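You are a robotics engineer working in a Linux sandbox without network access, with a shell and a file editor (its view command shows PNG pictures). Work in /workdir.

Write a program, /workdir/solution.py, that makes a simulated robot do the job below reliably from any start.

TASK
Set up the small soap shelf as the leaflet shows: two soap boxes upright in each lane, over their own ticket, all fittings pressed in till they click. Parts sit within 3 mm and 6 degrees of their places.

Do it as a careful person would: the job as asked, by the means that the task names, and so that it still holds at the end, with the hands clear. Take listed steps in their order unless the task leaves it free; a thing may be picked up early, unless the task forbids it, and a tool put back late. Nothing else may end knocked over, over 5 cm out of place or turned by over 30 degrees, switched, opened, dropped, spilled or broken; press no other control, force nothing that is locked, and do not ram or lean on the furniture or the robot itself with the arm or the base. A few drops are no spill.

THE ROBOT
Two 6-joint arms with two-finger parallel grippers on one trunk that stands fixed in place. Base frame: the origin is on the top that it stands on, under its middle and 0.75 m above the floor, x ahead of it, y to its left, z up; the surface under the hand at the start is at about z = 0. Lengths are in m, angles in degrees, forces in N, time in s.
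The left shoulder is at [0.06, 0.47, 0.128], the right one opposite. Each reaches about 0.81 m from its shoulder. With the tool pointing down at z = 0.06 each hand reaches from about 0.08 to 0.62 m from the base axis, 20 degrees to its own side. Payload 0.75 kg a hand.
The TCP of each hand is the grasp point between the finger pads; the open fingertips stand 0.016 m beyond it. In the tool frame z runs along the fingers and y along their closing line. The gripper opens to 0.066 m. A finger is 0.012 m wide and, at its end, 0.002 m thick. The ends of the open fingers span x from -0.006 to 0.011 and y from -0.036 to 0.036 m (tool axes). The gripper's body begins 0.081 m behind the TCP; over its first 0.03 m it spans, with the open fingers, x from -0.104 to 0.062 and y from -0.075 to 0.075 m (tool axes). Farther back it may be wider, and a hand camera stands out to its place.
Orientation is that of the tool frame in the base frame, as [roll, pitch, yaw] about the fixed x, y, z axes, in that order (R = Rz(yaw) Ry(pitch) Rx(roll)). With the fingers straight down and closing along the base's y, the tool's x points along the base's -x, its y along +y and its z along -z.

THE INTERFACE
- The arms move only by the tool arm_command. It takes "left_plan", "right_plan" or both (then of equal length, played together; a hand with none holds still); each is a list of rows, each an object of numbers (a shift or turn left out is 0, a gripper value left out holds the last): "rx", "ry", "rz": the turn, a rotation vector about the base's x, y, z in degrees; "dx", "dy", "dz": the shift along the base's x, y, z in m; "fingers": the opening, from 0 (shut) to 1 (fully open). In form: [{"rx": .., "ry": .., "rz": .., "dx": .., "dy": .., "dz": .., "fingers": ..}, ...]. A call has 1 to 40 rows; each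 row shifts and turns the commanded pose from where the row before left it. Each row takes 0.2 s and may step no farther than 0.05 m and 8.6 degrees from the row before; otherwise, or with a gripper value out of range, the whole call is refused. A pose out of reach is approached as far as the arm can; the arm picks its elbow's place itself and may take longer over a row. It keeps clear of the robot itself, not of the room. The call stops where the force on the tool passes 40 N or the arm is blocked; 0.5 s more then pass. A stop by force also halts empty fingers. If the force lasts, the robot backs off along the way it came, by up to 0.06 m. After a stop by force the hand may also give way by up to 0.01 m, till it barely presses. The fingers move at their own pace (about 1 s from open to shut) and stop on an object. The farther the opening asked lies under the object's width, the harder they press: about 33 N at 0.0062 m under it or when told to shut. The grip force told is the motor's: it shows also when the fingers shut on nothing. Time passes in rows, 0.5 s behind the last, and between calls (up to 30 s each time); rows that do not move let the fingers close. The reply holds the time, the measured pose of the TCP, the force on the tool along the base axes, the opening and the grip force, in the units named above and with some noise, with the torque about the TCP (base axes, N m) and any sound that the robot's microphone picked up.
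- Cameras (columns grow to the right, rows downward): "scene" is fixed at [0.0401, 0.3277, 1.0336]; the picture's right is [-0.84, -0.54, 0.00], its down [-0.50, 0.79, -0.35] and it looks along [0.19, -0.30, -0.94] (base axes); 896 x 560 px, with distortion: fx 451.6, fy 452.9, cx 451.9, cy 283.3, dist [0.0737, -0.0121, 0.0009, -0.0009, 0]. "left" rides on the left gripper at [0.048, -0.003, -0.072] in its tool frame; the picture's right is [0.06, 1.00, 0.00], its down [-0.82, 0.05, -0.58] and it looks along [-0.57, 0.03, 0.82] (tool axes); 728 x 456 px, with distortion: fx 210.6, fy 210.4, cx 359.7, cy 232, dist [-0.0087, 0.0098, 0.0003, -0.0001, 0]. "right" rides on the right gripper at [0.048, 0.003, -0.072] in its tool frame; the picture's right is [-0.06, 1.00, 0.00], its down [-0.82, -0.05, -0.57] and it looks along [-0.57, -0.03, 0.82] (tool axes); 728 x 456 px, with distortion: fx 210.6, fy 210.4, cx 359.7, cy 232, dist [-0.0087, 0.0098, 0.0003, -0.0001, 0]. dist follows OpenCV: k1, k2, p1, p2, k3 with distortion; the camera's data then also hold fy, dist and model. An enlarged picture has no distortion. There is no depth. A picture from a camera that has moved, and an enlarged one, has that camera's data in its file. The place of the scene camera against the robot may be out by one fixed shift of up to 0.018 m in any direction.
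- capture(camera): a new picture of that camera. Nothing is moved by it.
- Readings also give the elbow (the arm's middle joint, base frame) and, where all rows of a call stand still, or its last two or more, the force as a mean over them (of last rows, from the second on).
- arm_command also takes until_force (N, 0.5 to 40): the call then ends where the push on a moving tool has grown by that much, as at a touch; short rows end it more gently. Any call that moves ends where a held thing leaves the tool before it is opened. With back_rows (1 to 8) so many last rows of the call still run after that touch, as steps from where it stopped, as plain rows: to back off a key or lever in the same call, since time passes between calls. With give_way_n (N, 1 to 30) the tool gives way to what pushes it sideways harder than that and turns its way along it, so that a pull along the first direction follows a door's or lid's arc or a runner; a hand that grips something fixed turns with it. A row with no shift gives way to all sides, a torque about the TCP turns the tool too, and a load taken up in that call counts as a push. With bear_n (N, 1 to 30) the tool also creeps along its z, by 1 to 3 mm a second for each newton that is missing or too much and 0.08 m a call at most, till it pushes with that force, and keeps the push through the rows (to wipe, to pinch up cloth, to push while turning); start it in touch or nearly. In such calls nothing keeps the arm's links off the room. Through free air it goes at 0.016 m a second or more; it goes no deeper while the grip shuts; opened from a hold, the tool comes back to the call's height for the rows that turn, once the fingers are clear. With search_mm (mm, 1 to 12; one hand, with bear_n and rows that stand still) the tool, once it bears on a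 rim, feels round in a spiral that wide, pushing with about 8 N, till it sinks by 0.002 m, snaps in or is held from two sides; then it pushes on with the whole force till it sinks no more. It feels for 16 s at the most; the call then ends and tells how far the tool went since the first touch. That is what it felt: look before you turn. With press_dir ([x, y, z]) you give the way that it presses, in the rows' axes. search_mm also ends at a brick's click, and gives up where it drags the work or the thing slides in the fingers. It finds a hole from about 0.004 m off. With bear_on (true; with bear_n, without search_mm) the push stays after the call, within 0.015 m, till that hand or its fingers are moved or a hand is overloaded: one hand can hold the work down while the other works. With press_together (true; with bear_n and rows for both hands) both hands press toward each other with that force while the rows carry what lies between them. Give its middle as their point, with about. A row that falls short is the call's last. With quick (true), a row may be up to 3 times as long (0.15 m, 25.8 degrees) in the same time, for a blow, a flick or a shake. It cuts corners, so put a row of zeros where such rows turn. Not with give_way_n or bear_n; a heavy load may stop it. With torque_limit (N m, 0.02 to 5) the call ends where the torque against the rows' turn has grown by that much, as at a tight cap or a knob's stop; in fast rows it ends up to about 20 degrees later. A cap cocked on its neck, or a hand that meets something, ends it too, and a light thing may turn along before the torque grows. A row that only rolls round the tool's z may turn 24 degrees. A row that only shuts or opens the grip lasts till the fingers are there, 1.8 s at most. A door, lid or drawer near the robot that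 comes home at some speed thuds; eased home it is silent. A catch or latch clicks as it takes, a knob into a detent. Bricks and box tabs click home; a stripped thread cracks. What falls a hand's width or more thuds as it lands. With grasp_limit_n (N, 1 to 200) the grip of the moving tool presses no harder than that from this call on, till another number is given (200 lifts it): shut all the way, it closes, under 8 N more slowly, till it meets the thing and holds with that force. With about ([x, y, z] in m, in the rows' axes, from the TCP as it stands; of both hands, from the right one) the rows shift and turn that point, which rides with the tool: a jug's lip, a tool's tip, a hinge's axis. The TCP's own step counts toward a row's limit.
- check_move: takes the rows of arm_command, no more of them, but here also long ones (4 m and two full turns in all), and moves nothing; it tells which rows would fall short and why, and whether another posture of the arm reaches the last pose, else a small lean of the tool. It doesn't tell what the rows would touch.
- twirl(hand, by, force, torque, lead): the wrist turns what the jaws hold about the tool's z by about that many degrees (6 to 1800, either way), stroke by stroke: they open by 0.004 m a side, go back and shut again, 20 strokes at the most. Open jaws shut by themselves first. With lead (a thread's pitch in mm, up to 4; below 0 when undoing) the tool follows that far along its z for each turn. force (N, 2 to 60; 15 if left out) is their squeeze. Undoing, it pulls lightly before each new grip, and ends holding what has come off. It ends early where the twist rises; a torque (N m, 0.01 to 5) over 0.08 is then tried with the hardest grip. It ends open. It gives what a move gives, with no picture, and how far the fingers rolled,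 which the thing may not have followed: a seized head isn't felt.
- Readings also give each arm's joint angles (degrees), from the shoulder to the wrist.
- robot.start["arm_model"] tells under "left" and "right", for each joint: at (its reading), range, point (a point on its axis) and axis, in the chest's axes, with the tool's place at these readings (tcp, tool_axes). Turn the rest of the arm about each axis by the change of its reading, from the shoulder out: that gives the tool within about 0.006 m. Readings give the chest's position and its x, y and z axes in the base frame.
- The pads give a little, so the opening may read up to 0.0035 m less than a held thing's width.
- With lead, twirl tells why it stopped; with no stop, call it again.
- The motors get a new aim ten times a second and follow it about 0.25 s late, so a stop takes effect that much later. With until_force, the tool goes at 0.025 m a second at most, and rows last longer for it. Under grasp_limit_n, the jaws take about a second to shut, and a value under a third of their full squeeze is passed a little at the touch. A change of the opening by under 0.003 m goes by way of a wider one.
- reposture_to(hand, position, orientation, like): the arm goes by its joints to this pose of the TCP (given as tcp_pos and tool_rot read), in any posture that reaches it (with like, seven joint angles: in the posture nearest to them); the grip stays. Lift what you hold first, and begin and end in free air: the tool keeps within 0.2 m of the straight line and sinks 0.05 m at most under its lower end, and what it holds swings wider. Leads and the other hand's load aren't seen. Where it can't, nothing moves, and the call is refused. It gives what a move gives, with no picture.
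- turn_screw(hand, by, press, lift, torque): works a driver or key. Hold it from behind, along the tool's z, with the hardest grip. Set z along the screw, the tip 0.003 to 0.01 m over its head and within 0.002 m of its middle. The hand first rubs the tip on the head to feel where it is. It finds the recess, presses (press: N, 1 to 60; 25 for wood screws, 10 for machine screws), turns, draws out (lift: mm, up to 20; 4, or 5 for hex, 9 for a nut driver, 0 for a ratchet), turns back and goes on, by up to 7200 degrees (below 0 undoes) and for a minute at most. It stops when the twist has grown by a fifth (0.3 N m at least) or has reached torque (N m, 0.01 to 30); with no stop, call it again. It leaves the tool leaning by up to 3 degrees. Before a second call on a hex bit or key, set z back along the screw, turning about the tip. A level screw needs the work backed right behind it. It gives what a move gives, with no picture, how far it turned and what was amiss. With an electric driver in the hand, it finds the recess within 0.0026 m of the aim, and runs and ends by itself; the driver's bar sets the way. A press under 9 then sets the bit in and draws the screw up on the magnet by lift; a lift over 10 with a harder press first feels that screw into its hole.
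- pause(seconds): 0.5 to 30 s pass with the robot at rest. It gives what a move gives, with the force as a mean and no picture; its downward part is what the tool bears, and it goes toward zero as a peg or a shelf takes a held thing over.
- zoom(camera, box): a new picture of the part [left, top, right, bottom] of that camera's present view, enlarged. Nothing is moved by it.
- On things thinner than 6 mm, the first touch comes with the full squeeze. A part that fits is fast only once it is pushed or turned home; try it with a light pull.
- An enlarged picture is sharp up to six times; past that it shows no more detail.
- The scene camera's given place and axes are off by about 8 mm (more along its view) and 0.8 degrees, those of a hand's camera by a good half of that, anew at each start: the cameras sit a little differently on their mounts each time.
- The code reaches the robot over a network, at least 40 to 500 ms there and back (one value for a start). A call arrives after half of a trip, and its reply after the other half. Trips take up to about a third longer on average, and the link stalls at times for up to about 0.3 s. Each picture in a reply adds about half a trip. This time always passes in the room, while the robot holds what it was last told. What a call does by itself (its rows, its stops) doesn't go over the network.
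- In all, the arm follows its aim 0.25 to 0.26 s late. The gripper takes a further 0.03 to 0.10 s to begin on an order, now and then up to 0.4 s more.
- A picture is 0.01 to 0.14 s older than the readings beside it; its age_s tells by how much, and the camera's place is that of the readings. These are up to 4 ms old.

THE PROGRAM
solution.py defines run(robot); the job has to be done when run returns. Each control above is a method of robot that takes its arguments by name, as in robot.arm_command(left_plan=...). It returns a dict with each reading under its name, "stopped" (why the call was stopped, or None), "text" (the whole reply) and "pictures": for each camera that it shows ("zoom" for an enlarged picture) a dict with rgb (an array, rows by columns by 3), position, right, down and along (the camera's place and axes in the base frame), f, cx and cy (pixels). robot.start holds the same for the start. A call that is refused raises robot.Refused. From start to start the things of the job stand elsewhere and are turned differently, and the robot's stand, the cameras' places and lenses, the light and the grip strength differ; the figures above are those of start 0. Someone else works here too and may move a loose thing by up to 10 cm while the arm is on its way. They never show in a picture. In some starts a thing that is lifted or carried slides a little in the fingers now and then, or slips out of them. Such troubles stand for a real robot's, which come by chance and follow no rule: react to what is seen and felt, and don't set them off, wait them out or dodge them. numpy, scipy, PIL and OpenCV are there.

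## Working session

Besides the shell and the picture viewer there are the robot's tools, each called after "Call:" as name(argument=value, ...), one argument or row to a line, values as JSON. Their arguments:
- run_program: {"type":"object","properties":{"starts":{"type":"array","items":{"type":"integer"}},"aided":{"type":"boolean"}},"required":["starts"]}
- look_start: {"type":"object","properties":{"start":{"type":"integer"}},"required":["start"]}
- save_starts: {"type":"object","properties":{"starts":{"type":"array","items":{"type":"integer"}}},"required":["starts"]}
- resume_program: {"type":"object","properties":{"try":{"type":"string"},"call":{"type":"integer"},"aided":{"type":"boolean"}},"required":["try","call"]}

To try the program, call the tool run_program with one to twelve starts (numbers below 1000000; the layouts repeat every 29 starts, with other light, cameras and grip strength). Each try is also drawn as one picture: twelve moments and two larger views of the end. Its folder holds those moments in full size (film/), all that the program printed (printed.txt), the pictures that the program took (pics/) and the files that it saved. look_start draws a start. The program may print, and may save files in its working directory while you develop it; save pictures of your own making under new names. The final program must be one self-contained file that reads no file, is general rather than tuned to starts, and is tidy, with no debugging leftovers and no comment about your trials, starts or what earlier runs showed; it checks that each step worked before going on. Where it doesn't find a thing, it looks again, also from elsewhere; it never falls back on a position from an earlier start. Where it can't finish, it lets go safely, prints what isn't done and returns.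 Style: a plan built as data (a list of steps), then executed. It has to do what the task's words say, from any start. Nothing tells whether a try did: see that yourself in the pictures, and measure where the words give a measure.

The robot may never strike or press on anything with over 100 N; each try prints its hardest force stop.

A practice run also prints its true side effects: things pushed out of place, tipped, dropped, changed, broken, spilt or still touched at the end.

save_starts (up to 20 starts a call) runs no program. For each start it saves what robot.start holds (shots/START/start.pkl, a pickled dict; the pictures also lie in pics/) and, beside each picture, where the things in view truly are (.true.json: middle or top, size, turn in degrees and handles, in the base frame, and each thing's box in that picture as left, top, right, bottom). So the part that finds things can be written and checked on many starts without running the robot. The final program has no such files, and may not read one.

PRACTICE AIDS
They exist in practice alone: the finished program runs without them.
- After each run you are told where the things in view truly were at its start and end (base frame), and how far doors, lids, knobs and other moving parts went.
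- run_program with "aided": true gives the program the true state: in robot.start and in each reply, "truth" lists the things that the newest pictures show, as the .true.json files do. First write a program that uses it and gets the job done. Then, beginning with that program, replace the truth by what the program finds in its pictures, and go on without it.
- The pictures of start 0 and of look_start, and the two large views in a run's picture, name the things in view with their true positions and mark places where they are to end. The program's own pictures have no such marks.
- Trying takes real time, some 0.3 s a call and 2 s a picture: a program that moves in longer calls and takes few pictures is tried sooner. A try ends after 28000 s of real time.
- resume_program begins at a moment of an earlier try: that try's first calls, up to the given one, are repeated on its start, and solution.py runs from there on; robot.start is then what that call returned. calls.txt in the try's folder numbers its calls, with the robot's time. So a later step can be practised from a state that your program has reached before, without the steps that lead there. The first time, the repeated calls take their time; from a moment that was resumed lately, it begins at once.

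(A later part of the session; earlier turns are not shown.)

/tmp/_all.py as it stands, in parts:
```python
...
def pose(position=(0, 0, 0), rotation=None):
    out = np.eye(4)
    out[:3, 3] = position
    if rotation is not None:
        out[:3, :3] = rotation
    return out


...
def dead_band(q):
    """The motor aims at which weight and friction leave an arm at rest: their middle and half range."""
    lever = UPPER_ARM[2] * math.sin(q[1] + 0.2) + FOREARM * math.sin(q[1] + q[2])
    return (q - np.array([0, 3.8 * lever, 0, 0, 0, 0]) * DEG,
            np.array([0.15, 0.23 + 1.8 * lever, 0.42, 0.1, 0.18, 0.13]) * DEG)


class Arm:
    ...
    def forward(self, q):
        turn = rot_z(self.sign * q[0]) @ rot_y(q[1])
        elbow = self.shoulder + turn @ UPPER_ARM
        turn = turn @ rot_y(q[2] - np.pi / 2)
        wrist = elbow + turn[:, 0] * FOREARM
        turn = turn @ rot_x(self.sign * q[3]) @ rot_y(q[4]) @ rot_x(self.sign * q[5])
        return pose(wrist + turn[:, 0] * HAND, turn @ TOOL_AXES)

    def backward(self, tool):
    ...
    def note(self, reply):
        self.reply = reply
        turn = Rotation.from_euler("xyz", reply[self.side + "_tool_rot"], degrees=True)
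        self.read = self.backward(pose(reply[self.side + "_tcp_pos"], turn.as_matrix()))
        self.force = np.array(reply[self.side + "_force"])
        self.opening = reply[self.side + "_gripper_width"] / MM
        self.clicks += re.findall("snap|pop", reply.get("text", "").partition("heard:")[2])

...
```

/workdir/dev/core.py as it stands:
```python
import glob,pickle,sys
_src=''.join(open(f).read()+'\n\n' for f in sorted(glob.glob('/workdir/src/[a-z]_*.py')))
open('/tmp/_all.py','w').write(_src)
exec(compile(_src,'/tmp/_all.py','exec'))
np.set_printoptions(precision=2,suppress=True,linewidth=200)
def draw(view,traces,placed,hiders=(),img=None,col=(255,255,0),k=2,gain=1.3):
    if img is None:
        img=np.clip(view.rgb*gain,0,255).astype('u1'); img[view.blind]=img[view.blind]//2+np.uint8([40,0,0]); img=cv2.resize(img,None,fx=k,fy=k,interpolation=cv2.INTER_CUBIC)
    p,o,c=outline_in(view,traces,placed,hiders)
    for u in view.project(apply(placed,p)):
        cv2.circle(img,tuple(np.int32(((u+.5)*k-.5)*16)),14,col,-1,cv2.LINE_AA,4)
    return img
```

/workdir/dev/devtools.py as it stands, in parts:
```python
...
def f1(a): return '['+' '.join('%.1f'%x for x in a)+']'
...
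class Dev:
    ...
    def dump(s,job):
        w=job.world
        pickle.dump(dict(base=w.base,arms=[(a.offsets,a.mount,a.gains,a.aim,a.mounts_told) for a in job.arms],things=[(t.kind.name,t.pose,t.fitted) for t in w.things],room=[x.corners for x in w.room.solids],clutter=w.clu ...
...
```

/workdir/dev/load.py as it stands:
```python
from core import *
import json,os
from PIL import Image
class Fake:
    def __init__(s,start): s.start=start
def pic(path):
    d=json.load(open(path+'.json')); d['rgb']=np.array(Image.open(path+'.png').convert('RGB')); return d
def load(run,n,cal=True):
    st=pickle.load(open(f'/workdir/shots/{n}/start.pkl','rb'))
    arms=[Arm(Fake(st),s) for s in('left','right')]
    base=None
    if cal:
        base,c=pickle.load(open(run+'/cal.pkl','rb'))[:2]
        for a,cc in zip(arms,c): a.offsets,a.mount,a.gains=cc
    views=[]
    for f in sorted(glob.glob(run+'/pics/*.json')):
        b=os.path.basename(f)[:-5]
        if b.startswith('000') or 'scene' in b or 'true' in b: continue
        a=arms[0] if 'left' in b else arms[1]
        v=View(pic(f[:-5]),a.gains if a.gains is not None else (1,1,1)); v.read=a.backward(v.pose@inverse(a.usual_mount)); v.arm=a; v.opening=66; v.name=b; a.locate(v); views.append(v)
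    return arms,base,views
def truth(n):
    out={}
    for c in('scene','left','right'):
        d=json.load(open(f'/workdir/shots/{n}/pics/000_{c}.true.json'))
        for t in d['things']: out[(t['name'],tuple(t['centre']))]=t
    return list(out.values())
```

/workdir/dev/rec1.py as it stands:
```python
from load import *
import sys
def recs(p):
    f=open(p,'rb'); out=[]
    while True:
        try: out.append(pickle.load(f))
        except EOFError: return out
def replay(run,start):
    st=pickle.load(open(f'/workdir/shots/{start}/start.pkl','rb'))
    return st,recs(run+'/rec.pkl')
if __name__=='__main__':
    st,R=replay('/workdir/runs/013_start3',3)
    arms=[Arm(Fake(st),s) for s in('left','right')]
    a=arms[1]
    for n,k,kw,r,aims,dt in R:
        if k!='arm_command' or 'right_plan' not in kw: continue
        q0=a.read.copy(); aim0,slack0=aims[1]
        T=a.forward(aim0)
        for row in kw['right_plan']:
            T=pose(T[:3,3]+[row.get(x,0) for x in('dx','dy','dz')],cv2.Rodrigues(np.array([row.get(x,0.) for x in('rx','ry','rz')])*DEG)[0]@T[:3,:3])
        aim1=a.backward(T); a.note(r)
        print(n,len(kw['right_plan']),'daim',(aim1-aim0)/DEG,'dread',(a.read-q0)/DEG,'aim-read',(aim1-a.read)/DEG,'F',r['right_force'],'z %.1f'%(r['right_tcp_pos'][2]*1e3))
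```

```bash
cd /workdir/dev; cat w.py; sed -n 54,80p devtools.py; cat tr.py | head -40
```

```text
from rec1 import *
from devtools import *
def state(path,start):
    st=pickle.load(open(f'/workdir/shots/{start}/start.pkl','rb'))
    class F: 
        Refused=Exception
        def __init__(s): s.start=st
    import os; cwd=os.getcwd(); os.chdir('/tmp'); job=restore(F(),os.path.join(cwd,path),0); os.chdir(cwd); return job
def why(W,arm,q,op,ign=None):
    tool=arm.forward(q); o=[]
    for nm,shape in(('fingers',fingers(op)),*((f'body{i}',Shape([b],5*MM)) for i,b in enumerate(BODY))):
      for (n,b),m in zip(list(zip(('room','stand','base'),W.fixed))+[(t.kind.name,t.body) for t in W.things if t is not ign],[10,8,1]+[1 if t.fitted else 4 for t in W.things if t is not ign]):
        g=gap((shape,tool),b)
        if g<(m+2)*MM: o.append((nm,n,round(g/MM)))
    elbow,corner=arm.elbow(q); wrist = tool[:3, 3] - tool[:3, 2] * HAND
    l1=np.linspace(arm.shoulder, elbow, 10); l2=np.linspace(elbow, wrist + unit(elbow - wrist) * 0.105, 8)
    for n,g in(('upper',gripper(op).nearest(apply(inverse(tool),l1),.1)-.025),('fore',gripper(op).nearest(apply(inverse(tool),l2),.1)-.025),('elbow',W.room.nearest(np.r_[l1,l2,[corner]],.1)-.045),('clutter',gripper(op).nearest(apply(inverse(tool),W.clutter),.1)-.006),('table',apply(tool,gripper(op).corners)[:,2].min()-.002)):
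        if g<.002: o.append((n,round(g/MM)))
    return o
def explain(W,opts,k=8):
    for o in sorted(opts,key=lambda o:o.strain)[:k]: print('  ',o.arm.side,o.hold.grip.tips,round(o.strain,1),round(o.cost,1),slant(o.way[-1]@o.hold.tool),[why(W,o.arm,o.arm.backward(w@o.hold.tool),o.opening,o.thing) for w in (o.way[-1],o.way[0])])
def pic_of(run):
    """call number -> picture number"""
    caps=[r[0] for r in recs(run+'/rec.pkl') if r[1]=='capture']
    nums=sorted({int(os.path.basename(f).split('_')[0]) for f in glob.glob(run+'/pics/*.png')}-{0})
    return dict(zip(caps,nums[-len(caps):]))
def cmap(W,box=(.2,.8,-.75,-.2),s=1500):
    "top view of the clutter's heights: x up, y left"
    x0,x1,y0,y1=box; img=np.zeros((int((x1-x0)*s),int((y1-y0)*s),3),'u1'); P=lambda p:(int((y1-p[1])*s),int((x1-p[0])*s))
    for c in W.clutter[np.argsort(W.clutter[:,2])]:
        a=np.array(P(c)); cv2.rectangle(img,a-3,a+3,cv2.applyColorMap(np.uint8([[c[2]/.15*255]]),cv2.COLORMAP_JET)[0,0].tolist(),-1)
    for o in W.things: cv2.polylines(img,[cv2.convexHull(np.int32([P(p) for p in apply(o.pose,o.kind.shape.corners)]))],True,(255,255,255),1)
    for k in np.arange(0,.9,.1):
        cv2.putText(img,'%.1f'%k,(2,P((k,0))[1]),0,.4,(255,255,255)); cv2.putText(img,'%.1f'%-k,(P((0,-k))[0],12),0,.4,(255,255,255))
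    return img
class Counted:
    def __init__(s,robot,n=0): s.r=robot; s.n=n; s.start=robot.start; s.Refused=robot.Refused; s.rec=open('rec.pkl','wb')
    def __getattr__(s,k):
        def call(**kw):
            s.n+=1; t0=time.time(); r=getattr(s.r,k)(**kw)
            pickle.dump((s.n,k,kw,{a:b for a,b in r.items() if a not in('pictures','text')},[(a.aim,) for a in DEV.job.arms] if DEV.job else 0,time.time()-t0),s.rec); s.rec.flush()
            if r.get('truth'): DEV.truth=r['truth']
            if 'heard' in r['text'] or r['stopped']: DEV.log('    >> call',s.n,k,(r['stopped'] or '')[:90],r['text'].partition('heard')[2].strip().split('\n')[0])
            return r
        return call
def restore(robot,path,n):
    d=pickle.load(open(path,'rb')); robot.start.setdefault('pictures',{})
    for side in('left','right'): robot.start['pictures'].setdefault(side,{'rgb':np.zeros((4,4,3),'u1')})
    job=Job(Counted(robot,n)); w=job.world; w.base=d['base']
    for a,c in zip(job.arms,d['arms']):
        a.offsets,a.mount,a.gains=c[:3]; a.mounts_told=c[4] if len(c)>4 else [np.zeros(6)]*999
        if len(c)>3 and abs(c[3]-a.aim).max()<2*DEG: a.aim=c[3]
        elif n: print('aim differs',a.side,(c[3]-a.aim)/DEG)
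    w.things=[Thing(KIND[k],p,f) for k,p,f in d['things']]; w.room=Shape([Solid(c/MM) for c in d['room']],12*MM); w.clutter=d['clutter']; job.focus=w.base[:3,3]; job.done=[PLAN[i] for i in d['done']]
    DEV.job=job
    return job
Dev.tumbled=lambda s,t,sc:sc>.62 and s.log('    tumbled',t.kind.name,f1(t.middle/MM),f1(t.pose[2,:3]),round(sc,2))
import sys,re
run,pat=sys.argv[1:3]
for blk in open(f'/workdir/runs/{run}/log.txt').read().split('\n#'):
    if re.search(pat,blk.split('\n')[0]) and ('TROUBLE' in blk or len(sys.argv)>3):
        L=blk.split('\n'); i=[k for k,l in enumerate(L) if 'gripped' in l]
        L=L[:2]+L[i[0]:] if i and not any('TROUBLE' in l for l in L[:i[0]]) else L
        print('\n'.join(l[:150].rstrip() for l in L))
```

```bash
cd /workdir/dev; cat > t108.py <<'EOF'
from w import *
from multiprocessing import Pool
def mk(side):
    a=Arm.__new__(Arm); a.side=side; a.sign=1 if side=='right' else -1; a.shoulder=SHOULDER*[1,-a.sign,1]; a.offsets=np.zeros(6); a.clicks=[]; return a
def series(run):
    out={'left':[],'right':[]}; A={s:mk(s) for s in out}
    for n,k,kw,r,aims,dt in recs(run+'/rec.pkl'):
        if k!='arm_command' or not aims: continue
        for i,s in enumerate(out):
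            rows=kw.get(s+'_plan')
            if not rows: continue
            a=A[s]; a.note(r); q0=aims[i][0]; T=a.forward(q0); path=[q0]
            for row in rows:
                T=pose(T[:3,3]+[row.get(c,0) for c in('dx','dy','dz')],cv2.Rodrigues(np.array([row.get(c,0.) for c in('rx','ry','rz')])*DEG)[0]@T[:3,:3]); path.append(a.backward(T))
            out[s].append(dict(n=n,path=np.array(path),read=a.read.copy(),F=a.force.copy(),stop=r['stopped'],open=a.opening,z=a.forward(a.read)[2,3]))
    return run,out
if __name__=='__main__':
    with Pool(2) as p: D=dict(p.map(series,sorted(glob.glob('../runs/04[379]_*'))))
    pickle.dump(D,open('/tmp/series.pkl','wb'))
    for c in D['../runs/049_start24']['right']:
        if 236<c['n']<250 or 268<c['n']<282: print(c['n'],len(c['path']),'aim0',f1(c['path'][0]/DEG),'daim',np.round((c['path'][-1]-c['path'][0])/DEG,2)[:3],'read',np.round(c['read']/DEG,2)[:3],'aim-read',np.round((c['path'][-1]-c['read'])/DEG,2)[:3],'mid,half',np.round((dead_band(c['read'])[0]-c['read'])[1]/DEG,2),np.round(dead_band(c['read'])[1][1]/DEG,2),f1(c['F']))
EOF
python3 t108.py
```

```text
237 2 aim0 [85.4 6.6 121.8 -8.3 67.8 -21.3] daim [ 0. -0.  0.] read [ 85.25   7.14 121.43] aim-read [ 0.19 -0.52  0.35] mid,half -1.25 0.82 [-1.4 -1.2 3.4]
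238 9 aim0 [85.4 6.6 121.8 -8.3 67.8 -21.3] daim [-0.04 -6.58 -4.68] read [ 85.26   2.64 117.06] aim-read [ 0.14 -2.59  0.04] mid,half -1.27 0.83 [0.4 1.1 -4.4]
239 35 aim0 [85.4 0.4 116.8 -7.7 77.1 -22.8] daim [-28.01  41.86 -69.96] read [57.42 43.43 46.19] aim-read [-0.03 -1.22  0.67] mid,half -2.07 1.21 [-4.6 -5.4 -1.0]
241 3 aim0 [57.3 42.4 46.7 13.0 68.6 146.3] daim [ 0.6   4.08 -6.42] read [57.71 47.45 40.02] aim-read [ 0.2  -0.95  0.28] mid,half -2.12 1.23 [-5.4 -9.0 -2.3]
242 3 aim0 [57.9 46.5 39.9 11.9 73.3 147.9] daim [-0.02 -0.    1.13] read [57.74 47.57 41.62] aim-read [ 0.12 -1.02 -0.62] mid,half -2.12 1.23 [1.9 3.0 1.4]
243 3 aim0 [57.9 46.6 41.6 11.9 72.5 148.1] daim [ 0.   0.  -1.7] read [57.71 47.51 40.09] aim-read [ 0.16 -0.9  -0.17] mid,half -2.12 1.23 [-4.2 -7.8 -3.1]
244 4 aim0 [57.9 46.6 39.8 11.8 73.5 148.2] daim [ 0.   -0.    3.78] read [57.76 47.87 44.68] aim-read [ 0.1  -1.29 -1.12] mid,half -2.12 1.23 [3.5 4.5 0.1]
245 3 aim0 [57.9 46.8 44.5 12.1 69.7 147.4] daim [ 0.   -0.   -2.51] read [57.81 47.63 42.21] aim-read [ 0.08 -0.84 -0.23] mid,half -2.12 1.23 [-3.5 -5.2 -2.2]
246 3 aim0 [57.9 46.7 41.9 12.1 71.4 147.8] daim [0.   0.   1.44] read [57.79 47.78 43.38] aim-read [ 0.14 -1.13 -0.07] mid,half -2.12 1.23 [3.7 5.0 0.1]
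247 3 aim0 [57.9 46.7 43.6 12.4 70.3 147.4] daim [ 0.   -0.   -1.44] read [57.83 47.63 41.67] aim-read [ 0.08 -0.89  0.49] mid,half -2.12 1.23 [1.6 3.0 0.4]
248 2 aim0 [57.9 46.6 41.6 11.9 71.5 147.9] daim [-0. -0.  0.] read [57.83 47.63 41.69] aim-read [ 0.1  -0.98 -0.08] mid,half -2.12 1.23 [2.0 2.5 -0.9]
249 6 aim0 [57.9 46.6 41.6 11.9 71.5 147.9] daim [-0.42 -7.86  7.33] read [57.7  42.12 47.81] aim-read [-0.19 -3.33  1.14] mid,half -2.06 1.2 [5.7 9.9 0.2]
269 2 aim0 [58.2 46.7 49.6 11.8 65.1 147.0] daim [ 0.   -0.07  0.  ] read [58.27 47.38 49.04] aim-read [-0.03 -0.77  0.53] mid,half -2.11 1.23 [-1.9 -2.7 3.9]
270 4 aim0 [58.2 46.6 49.6 11.9 65.2 147.0] daim [-0.52  0.15 -4.39] read [57.89 47.61 45.64] aim-read [-0.17 -0.84 -0.46] mid,half -2.12 1.23 [-5.4 -7.7 -2.4]
271 3 aim0 [57.7 46.7 45.2 11.9 68.1 147.4] daim [ 0.66 -0.01  2.13] read [58.32 47.7  47.47] aim-read [ 0.07 -0.98 -0.14] mid,half -2.11 1.23 [2.1 2.7 1.0]
272 3 aim0 [58.4 46.8 47.7 11.9 66.7 147.5] daim [ 0.   -0.   -1.37] read [58.42 47.75 45.63] aim-read [ 0.02 -0.97  0.67] mid,half -2.12 1.23 [-5.3 -7.1 -1.9]
273 3 aim0 [58.5 46.8 45.6 11.9 68.0 147.9] daim [-0.41  0.    1.39] read [58.16 47.74 47.04] aim-read [-0.07 -0.93 -0.01] mid,half -2.12 1.23 [-0.1 1.8 0.9]
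274 5 aim0 [58.0 46.8 47.3 12.2 67.0 147.3] daim [ 0.   -2.75  2.27] read [58.15 47.81 48.26] aim-read [-0.11 -3.75  1.3 ] mid,half -2.11 1.23 [5.7 10.0 -0.1]
275 9 aim0 [58.0 44.1 49.6 12.2 64.5 146.8] daim [0.2  2.62 0.01] read [58.09 47.36 49.26] aim-read [ 0.15 -0.67  0.3 ] mid,half -2.11 1.23 [0.1 -0.6 4.6]
276 2 aim0 [58.2 46.7 49.6 11.8 65.1 147.0] daim [-0.   -0.07  0.09] read [58.08 47.37 49.2 ] aim-read [ 0.16 -0.76  0.46] mid,half -2.11 1.23 [2.0 4.0 7.4]
277 4 aim0 [58.2 46.6 49.7 12.0 64.7 147.0] daim [-0.52  0.15 -4.48] read [57.69 47.48 45.71] aim-read [ 0.03 -0.72 -0.53] mid,half -2.11 1.23 [-4.8 -9.2 -1.5]
278 3 aim0 [57.6 46.7 45.2 12.1 68.2 147.3] daim [ 0.41  0.1  -0.07] read [57.98 47.86 44.9 ] aim-read [ 0.04 -1.1   0.28] mid,half -2.12 1.23 [-5.1 -8.7 -2.6]
279 3 aim0 [58.1 46.9 44.8 11.9 67.9 147.5] daim [-0.37  0.    0.82] read [57.89 47.99 46.12] aim-read [-0.18 -1.1  -0.54] mid,half -2.12 1.23 [-4.4 -5.5 -1.5]
280 3 aim0 [57.7 47.0 46.2 12.1 68.4 147.2] daim [ 0.01 -0.   -1.68] read [57.82 47.89 44.06] aim-read [-0.08 -0.93  0.42] mid,half -2.12 1.23 [-4.1 -4.4 -1.5]
281 2 aim0 [57.7 46.9 44.0 12.1 69.1 147.2] daim [-0.  0. -0.] read [57.74 47.89 44.1 ] aim-read [-0.04 -0.98 -0.12] mid,half -2.12 1.23 [-2.1 -2.5 -0.9]
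```

```bash
cd /workdir/dev; cat > t109.py <<'EOF'
from w import *
D=pickle.load(open('/tmp/series.pkl','rb'))
rows=[]
for run,out in D.items():
  for side,S in out.items():
    for a,b,c in zip(S,S[1:],S[2:]):
        if c['n']-b['n']!=1 or b['n']-a['n']>2 or b['stop'] or c['stop'] or abs(c['F'][2])>6 or abs(b['F'][2])>6: continue
        for j in(0,1,2,4):
            d1=(b['read']-a['read'])[j]/DEG; d2=(c['read']-b['read'])[j]/DEG; da=(c['path'][-1]-c['path'][0])[j]/DEG
            p=np.diff(c['path'][:,j]); pb=np.diff(b['path'][:,j])
            if abs(d1)>.3 and abs(d2)>.15 and (p*np.sign(da)>-.03*DEG).all() and (pb*np.sign(d1)>-.03*DEG).all() and abs(da)<8:
                rows.append((run[8:],side,j,d1*d2<0,(da-d2)*np.sign(d2)/2,dead_band(c['read'])[1][j]/DEG,abs(d2),*(c['read']/DEG),len(c['path'])-1,c['open']))
pickle.dump(rows,open('/tmp/rev.pkl','wb'))
for j in(0,1,2,4):
  for rev in(True,False):
    R=[r for r in rows if r[2]==j and r[3]==rev]; h=np.array([r[4] for r in R]); m=np.array([r[5] for r in R])
    print('joint',j,'rev',rev,len(R),'half pct',np.round(np.percentile(h,[5,25,50,75,95]),2),'model',np.round(np.median(m),2))
R=[r for r in rows if r[2]==2 and r[3]]
for lo,hi in((25,45),(45,55),(55,70),(70,90),(90,110),(110,170)):
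    for mlo,mhi in((.15,.5),(.5,1),(1,2),(2,8)):
        h=[r[4] for r in R if lo<r[9]<=hi and mlo<r[6]<=mhi]
        if len(h)>3: print('elbow',lo,hi,'move',mlo,mhi,len(h),np.round(np.percentile(h,[10,50,90]),2))
for k in sorted({r[:2] for r in R}):
    h=[r[4] for r in R if r[:2]==k]; s=[r[4]/r[5] for r in rows if r[:2]==k and r[2]==1 and r[3]]
    if len(h)>5: print(k,len(h),np.round(np.percentile(h,[25,50,75]),2),'shoulder ratio',len(s),np.round(np.median(s),2) if s else '')
EOF
python3 t109.py
```

```text
joint 0 rev True 257 half pct [-0.03  0.06  0.1   0.14  0.2 ] model 0.15
joint 0 rev False 265 half pct [-0.14 -0.08 -0.03  0.01  0.08] model 0.15
joint 1 rev True 111 half pct [0.68 0.98 1.16 1.25 1.41] model 1.17
joint 1 rev False 2250 half pct [-0.18 -0.09 -0.02  0.04  0.12] model 1.04
joint 2 rev True 723 half pct [-0.11  0.19  0.33  0.45  0.62] model 0.42
joint 2 rev False 2856 half pct [-0.29 -0.11 -0.01  0.09  0.25] model 0.42
joint 4 rev True 699 half pct [-0.2  -0.01  0.11  0.22  0.4 ] model 0.18
joint 4 rev False 2916 half pct [-0.29 -0.11 -0.01  0.09  0.25] model 0.18
elbow 25 45 move 0.15 0.5 7 [0.09 0.33 0.45]
elbow 25 45 move 0.5 1 8 [-0.1   0.16  0.37]
elbow 25 45 move 1 2 22 [-0.17  0.19  0.53]
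elbow 25 45 move 2 8 13 [-0.23  0.29  0.79]
elbow 45 55 move 0.15 0.5 33 [-0.18  0.22  0.43]
elbow 45 55 move 0.5 1 35 [0.05 0.28 0.66]
elbow 45 55 move 1 2 44 [-0.19  0.1   0.53]
elbow 45 55 move 2 8 43 [0.03 0.28 0.71]
elbow 55 70 move 0.15 0.5 50 [-0.08  0.36  0.55]
elbow 55 70 move 0.5 1 72 [0.08 0.23 0.49]
elbow 55 70 move 1 2 59 [-0.04  0.33  0.52]
elbow 55 70 move 2 8 46 [0.06 0.35 0.52]
elbow 70 90 move 0.15 0.5 25 [0.28 0.38 0.61]
elbow 70 90 move 0.5 1 22 [0.18 0.28 0.44]
elbow 70 90 move 1 2 32 [0.2  0.41 0.53]
elbow 70 90 move 2 8 30 [0.14 0.33 0.49]
elbow 90 110 move 0.15 0.5 15 [0.25 0.35 0.47]
elbow 90 110 move 0.5 1 12 [0.19 0.28 0.45]
elbow 90 110 move 1 2 26 [0.34 0.48 0.54]
elbow 90 110 move 2 8 29 [0.23 0.34 0.43]
elbow 110 170 move 0.15 0.5 6 [0.26 0.3  0.47]
elbow 110 170 move 1 2 20 [0.38 0.51 0.65]
elbow 110 170 move 2 8 72 [0.26 0.4  0.53]
('043_start47', 'left') 12 [0.22 0.3  0.39] shoulder ratio 1 1.11
('043_start47', 'right') 10 [0.24 0.31 0.41] shoulder ratio 2 0.29
('043_start58', 'right') 10 [0.32 0.45 0.56] shoulder ratio 2 1.02
('043_start59', 'left') 6 [0.42 0.43 0.48] shoulder ratio 2 1.04
('043_start59', 'right') 18 [0.09 0.24 0.32] shoulder ratio 2 1.21
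('043_start60', 'left') 15 [0.21 0.27 0.32] shoulder ratio 1 1.29
('043_start60', 'right') 19 [0.38 0.44 0.57] shoulder ratio 3 1.11
('043_start61', 'left') 16 [0.34 0.43 0.49] shoulder ratio 0 
('043_start61', 'right') 10 [0.22 0.31 0.42] shoulder ratio 2 0.81
('043_start62', 'left') 15 [0.25 0.34 0.45] shoulder ratio 3 1.05
('043_start62', 'right') 6 [0.46 0.55 0.68] shoulder ratio 6 0.92
('043_start63', 'left') 15 [0.33 0.4  0.45] shoulder ratio 3 1.02
('043_start63', 'right') 22 [-0.02  0.2   0.35] shoulder ratio 1 0.87
('043_start64', 'left') 19 [0.23 0.41 0.51] shoulder ratio 2 0.93
('043_start64', 'right') 8 [0.21 0.27 0.34] shoulder ratio 3 0.95
('047_start65', 'left') 7 [0.35 0.37 0.41] shoulder ratio 0 
('047_start65', 'right') 20 [0.23 0.32 0.38] shoulder ratio 0 
('047_start66', 'left') 11 [0.33 0.44 0.56] shoulder ratio 3 1.02
('047_start66', 'right') 9 [0.33 0.41 0.48] shoulder ratio 5 1.08
('047_start67', 'left') 21 [0.38 0.44 0.48] shoulder ratio 6 1.06
('047_start68', 'left') 11 [0.32 0.49 0.56] shoulder ratio 2 0.95
('047_start68', 'right') 21 [0.18 0.35 0.44] shoulder ratio 1 0.94
('047_start69', 'left') 13 [0.28 0.4  0.42] shoulder ratio 2 1.09
('047_start69', 'right') 16 [0.02 0.19 0.31] shoulder ratio 1 -0.07
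('047_start70', 'left') 9 [0.37 0.42 0.44] shoulder ratio 5 0.91
('047_start70', 'right') 10 [0.19 0.22 0.36] shoulder ratio 0 
('047_start71', 'left') 19 [0.05 0.21 0.41] shoulder ratio 3 1.11
('047_start71', 'right') 22 [0.03 0.25 0.4 ] shoulder ratio 3 0.99
('047_start72', 'left') 10 [0.21 0.3  0.35] shoulder ratio 3 0.96
('047_start72', 'right') 14 [0.33 0.4  0.45] shoulder ratio 2 1.05
('049_start20', 'left') 10 [0.38 0.44 0.53] shoulder ratio 4 1.06
('049_start20', 'right') 38 [0.22 0.34 0.51] shoulder ratio 6 1.13
('049_start21', 'left') 11 [0.43 0.46 0.53] shoulder ratio 1 0.99
('049_start21', 'right') 23 [0.04 0.25 0.34] shoulder ratio 2 1.26
('049_start22', 'left') 7 [0.1  0.33 0.44] shoulder ratio 1 1.0
('049_start23', 'left') 19 [0.23 0.46 0.52] shoulder ratio 2 1.12
('049_start24', 'left') 25 [0.19 0.27 0.34] shoulder ratio 5 1.11
('049_start24', 'right') 51 [-0.01  0.16  0.3 ] shoulder ratio 5 0.99
('049_start25', 'left') 14 [0.22 0.32 0.4 ] shoulder ratio 2 1.14
('049_start25', 'right') 9 [0.35 0.48 0.58] shoulder ratio 3 1.04
('049_start27', 'left') 21 [0.14 0.31 0.41] shoulder ratio 1 1.04
('049_start27', 'right') 20 [0.17 0.31 0.39] shoulder ratio 5 0.91
('049_start28', 'left') 27 [0.19 0.28 0.46] shoulder ratio 1 0.87
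('049_start28', 'right') 24 [0.17 0.29 0.4 ] shoulder ratio 2 1.17
```

```bash
cd /workdir/dev; cat > t110.py <<'EOF'
from w import *
D=pickle.load(open('/tmp/series.pkl','rb'))
X=[]
for run,out in D.items():
  for side,S in out.items():
    for a,b,c in zip(S,S[1:],S[2:]):
        if c['n']-b['n']!=1 or b['n']-a['n']>2 or b['stop'] or c['stop'] or abs(c['F'][2])>6 or abs(b['F'][2])>6: continue
        j=2
        d1=(b['read']-a['read'])[j]/DEG; d2=(c['read']-b['read'])[j]/DEG; da=(c['path'][-1]-c['path'][0])[j]/DEG
        p=np.diff(c['path'][:,j])/DEG; pb=np.diff(b['path'][:,j])/DEG
        if abs(d1)>.3 and abs(d2)>.15 and (p*np.sign(da)>-.03).all() and (pb*np.sign(d1)>-.03).all() and abs(da)<8:
            mv=p[abs(p)>1e-4]; mb=pb[abs(pb)>1e-4]
            if len(mv) and len(mb): X.append((d1*d2<0,(d2-da)*np.sign(d2),abs(mv[-1]),len(mv),abs(mb[-1]),len(mb),c['read'][2]/DEG,np.sign(d2),(c['read']-b['read'])[1]/DEG,(b['read']-a['read'])[1]/DEG))
X=np.array(X)
for rev in(1,0):
  for st in((25,60),(60,170)):
    print('rev',rev,'elbow',st)
    for lo,hi in((0,.5),(.5,.8),(.8,1.2),(1.2,1.8),(1.8,2.6),(2.6,8)):
      o=[]
      for n in(1,2,3):
        m=(X[:,0]==rev)&(X[:,2]>lo)&(X[:,2]<=hi)&(X[:,6]>st[0])&(X[:,6]<st[1])&(np.minimum(X[:,3],3)==n)
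        o.append('n%d %4d %5.2f±%.2f'%(n,m.sum(),np.median(X[m,1]),X[m,1].std()) if m.sum()>4 else ' '*18)
      print('  speed',lo,hi,' | '.join(o))
EOF
python3 t110.py
```

```text
rev 1 elbow (25, 60)
  speed 0 0.5 n1    6  0.29±0.13 | n2    5  0.35±0.55 | n3   15 -0.19±0.55
  speed 0.5 0.8 n1   10 -0.13±0.27 |                    |                   
  speed 0.8 1.2 n1   70 -0.39±0.35 | n2   13 -1.04±0.42 | n3    7 -1.04±0.38
  speed 1.2 1.8 n1   61 -0.39±0.43 | n2   22 -1.03±0.48 | n3   15 -0.69±0.48
  speed 1.8 2.6 n1   22 -0.68±0.39 | n2   17 -0.70±0.71 | n3    6 -0.27±0.27
  speed 2.6 8 n1   11 -0.66±0.65 |                    |                   
rev 1 elbow (60, 170)
  speed 0 0.5                    |                    |                   
  speed 0.5 0.8                    |                    | n3    9 -0.74±0.40
  speed 0.8 1.2 n1   81 -0.56±0.23 | n2   56 -0.93±0.27 | n3   69 -0.79±0.27
  speed 1.2 1.8 n1   61 -0.78±0.34 | n2   31 -0.82±0.24 | n3   35 -0.78±0.20
  speed 1.8 2.6 n1   36 -0.73±0.30 | n2    9 -0.87±0.32 |                   
  speed 2.6 8 n1    5 -0.84±0.09 |                    |                   
rev 0 elbow (25, 60)
  speed 0 0.5 n1  112  0.29±0.28 | n2   31  0.08±0.27 | n3   65  0.40±0.43
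  speed 0.5 0.8 n1   50  0.24±0.42 | n2   31 -0.16±0.46 | n3    7 -0.11±0.56
  speed 0.8 1.2 n1   67  0.02±0.47 | n2   59 -0.01±0.37 | n3    7 -0.34±0.58
  speed 1.2 1.8 n1   53  0.10±0.43 | n2   74 -0.13±0.46 |                   
  speed 1.8 2.6 n1   34 -0.13±0.47 | n2   63  0.07±0.40 |                   
  speed 2.6 8 n1   40 -0.28±0.46 |                    |                   
rev 0 elbow (60, 170)
  speed 0 0.5 n1  166  0.18±0.24 | n2  180  0.00±0.26 | n3   42  0.15±0.32
  speed 0.5 0.8 n1  396 -0.03±0.22 | n2  372 -0.03±0.26 | n3   10 -0.15±0.31
  speed 0.8 1.2 n1  358  0.03±0.23 | n2  152  0.01±0.30 | n3   10 -0.01±0.31
  speed 1.2 1.8 n1  173 -0.03±0.27 | n2   84 -0.12±0.29 |                   
  speed 1.8 2.6 n1   42 -0.07±0.34 | n2    9  0.12±0.32 |                   
  speed 2.6 8 n1   37  0.13±0.35 |                    |                   
```

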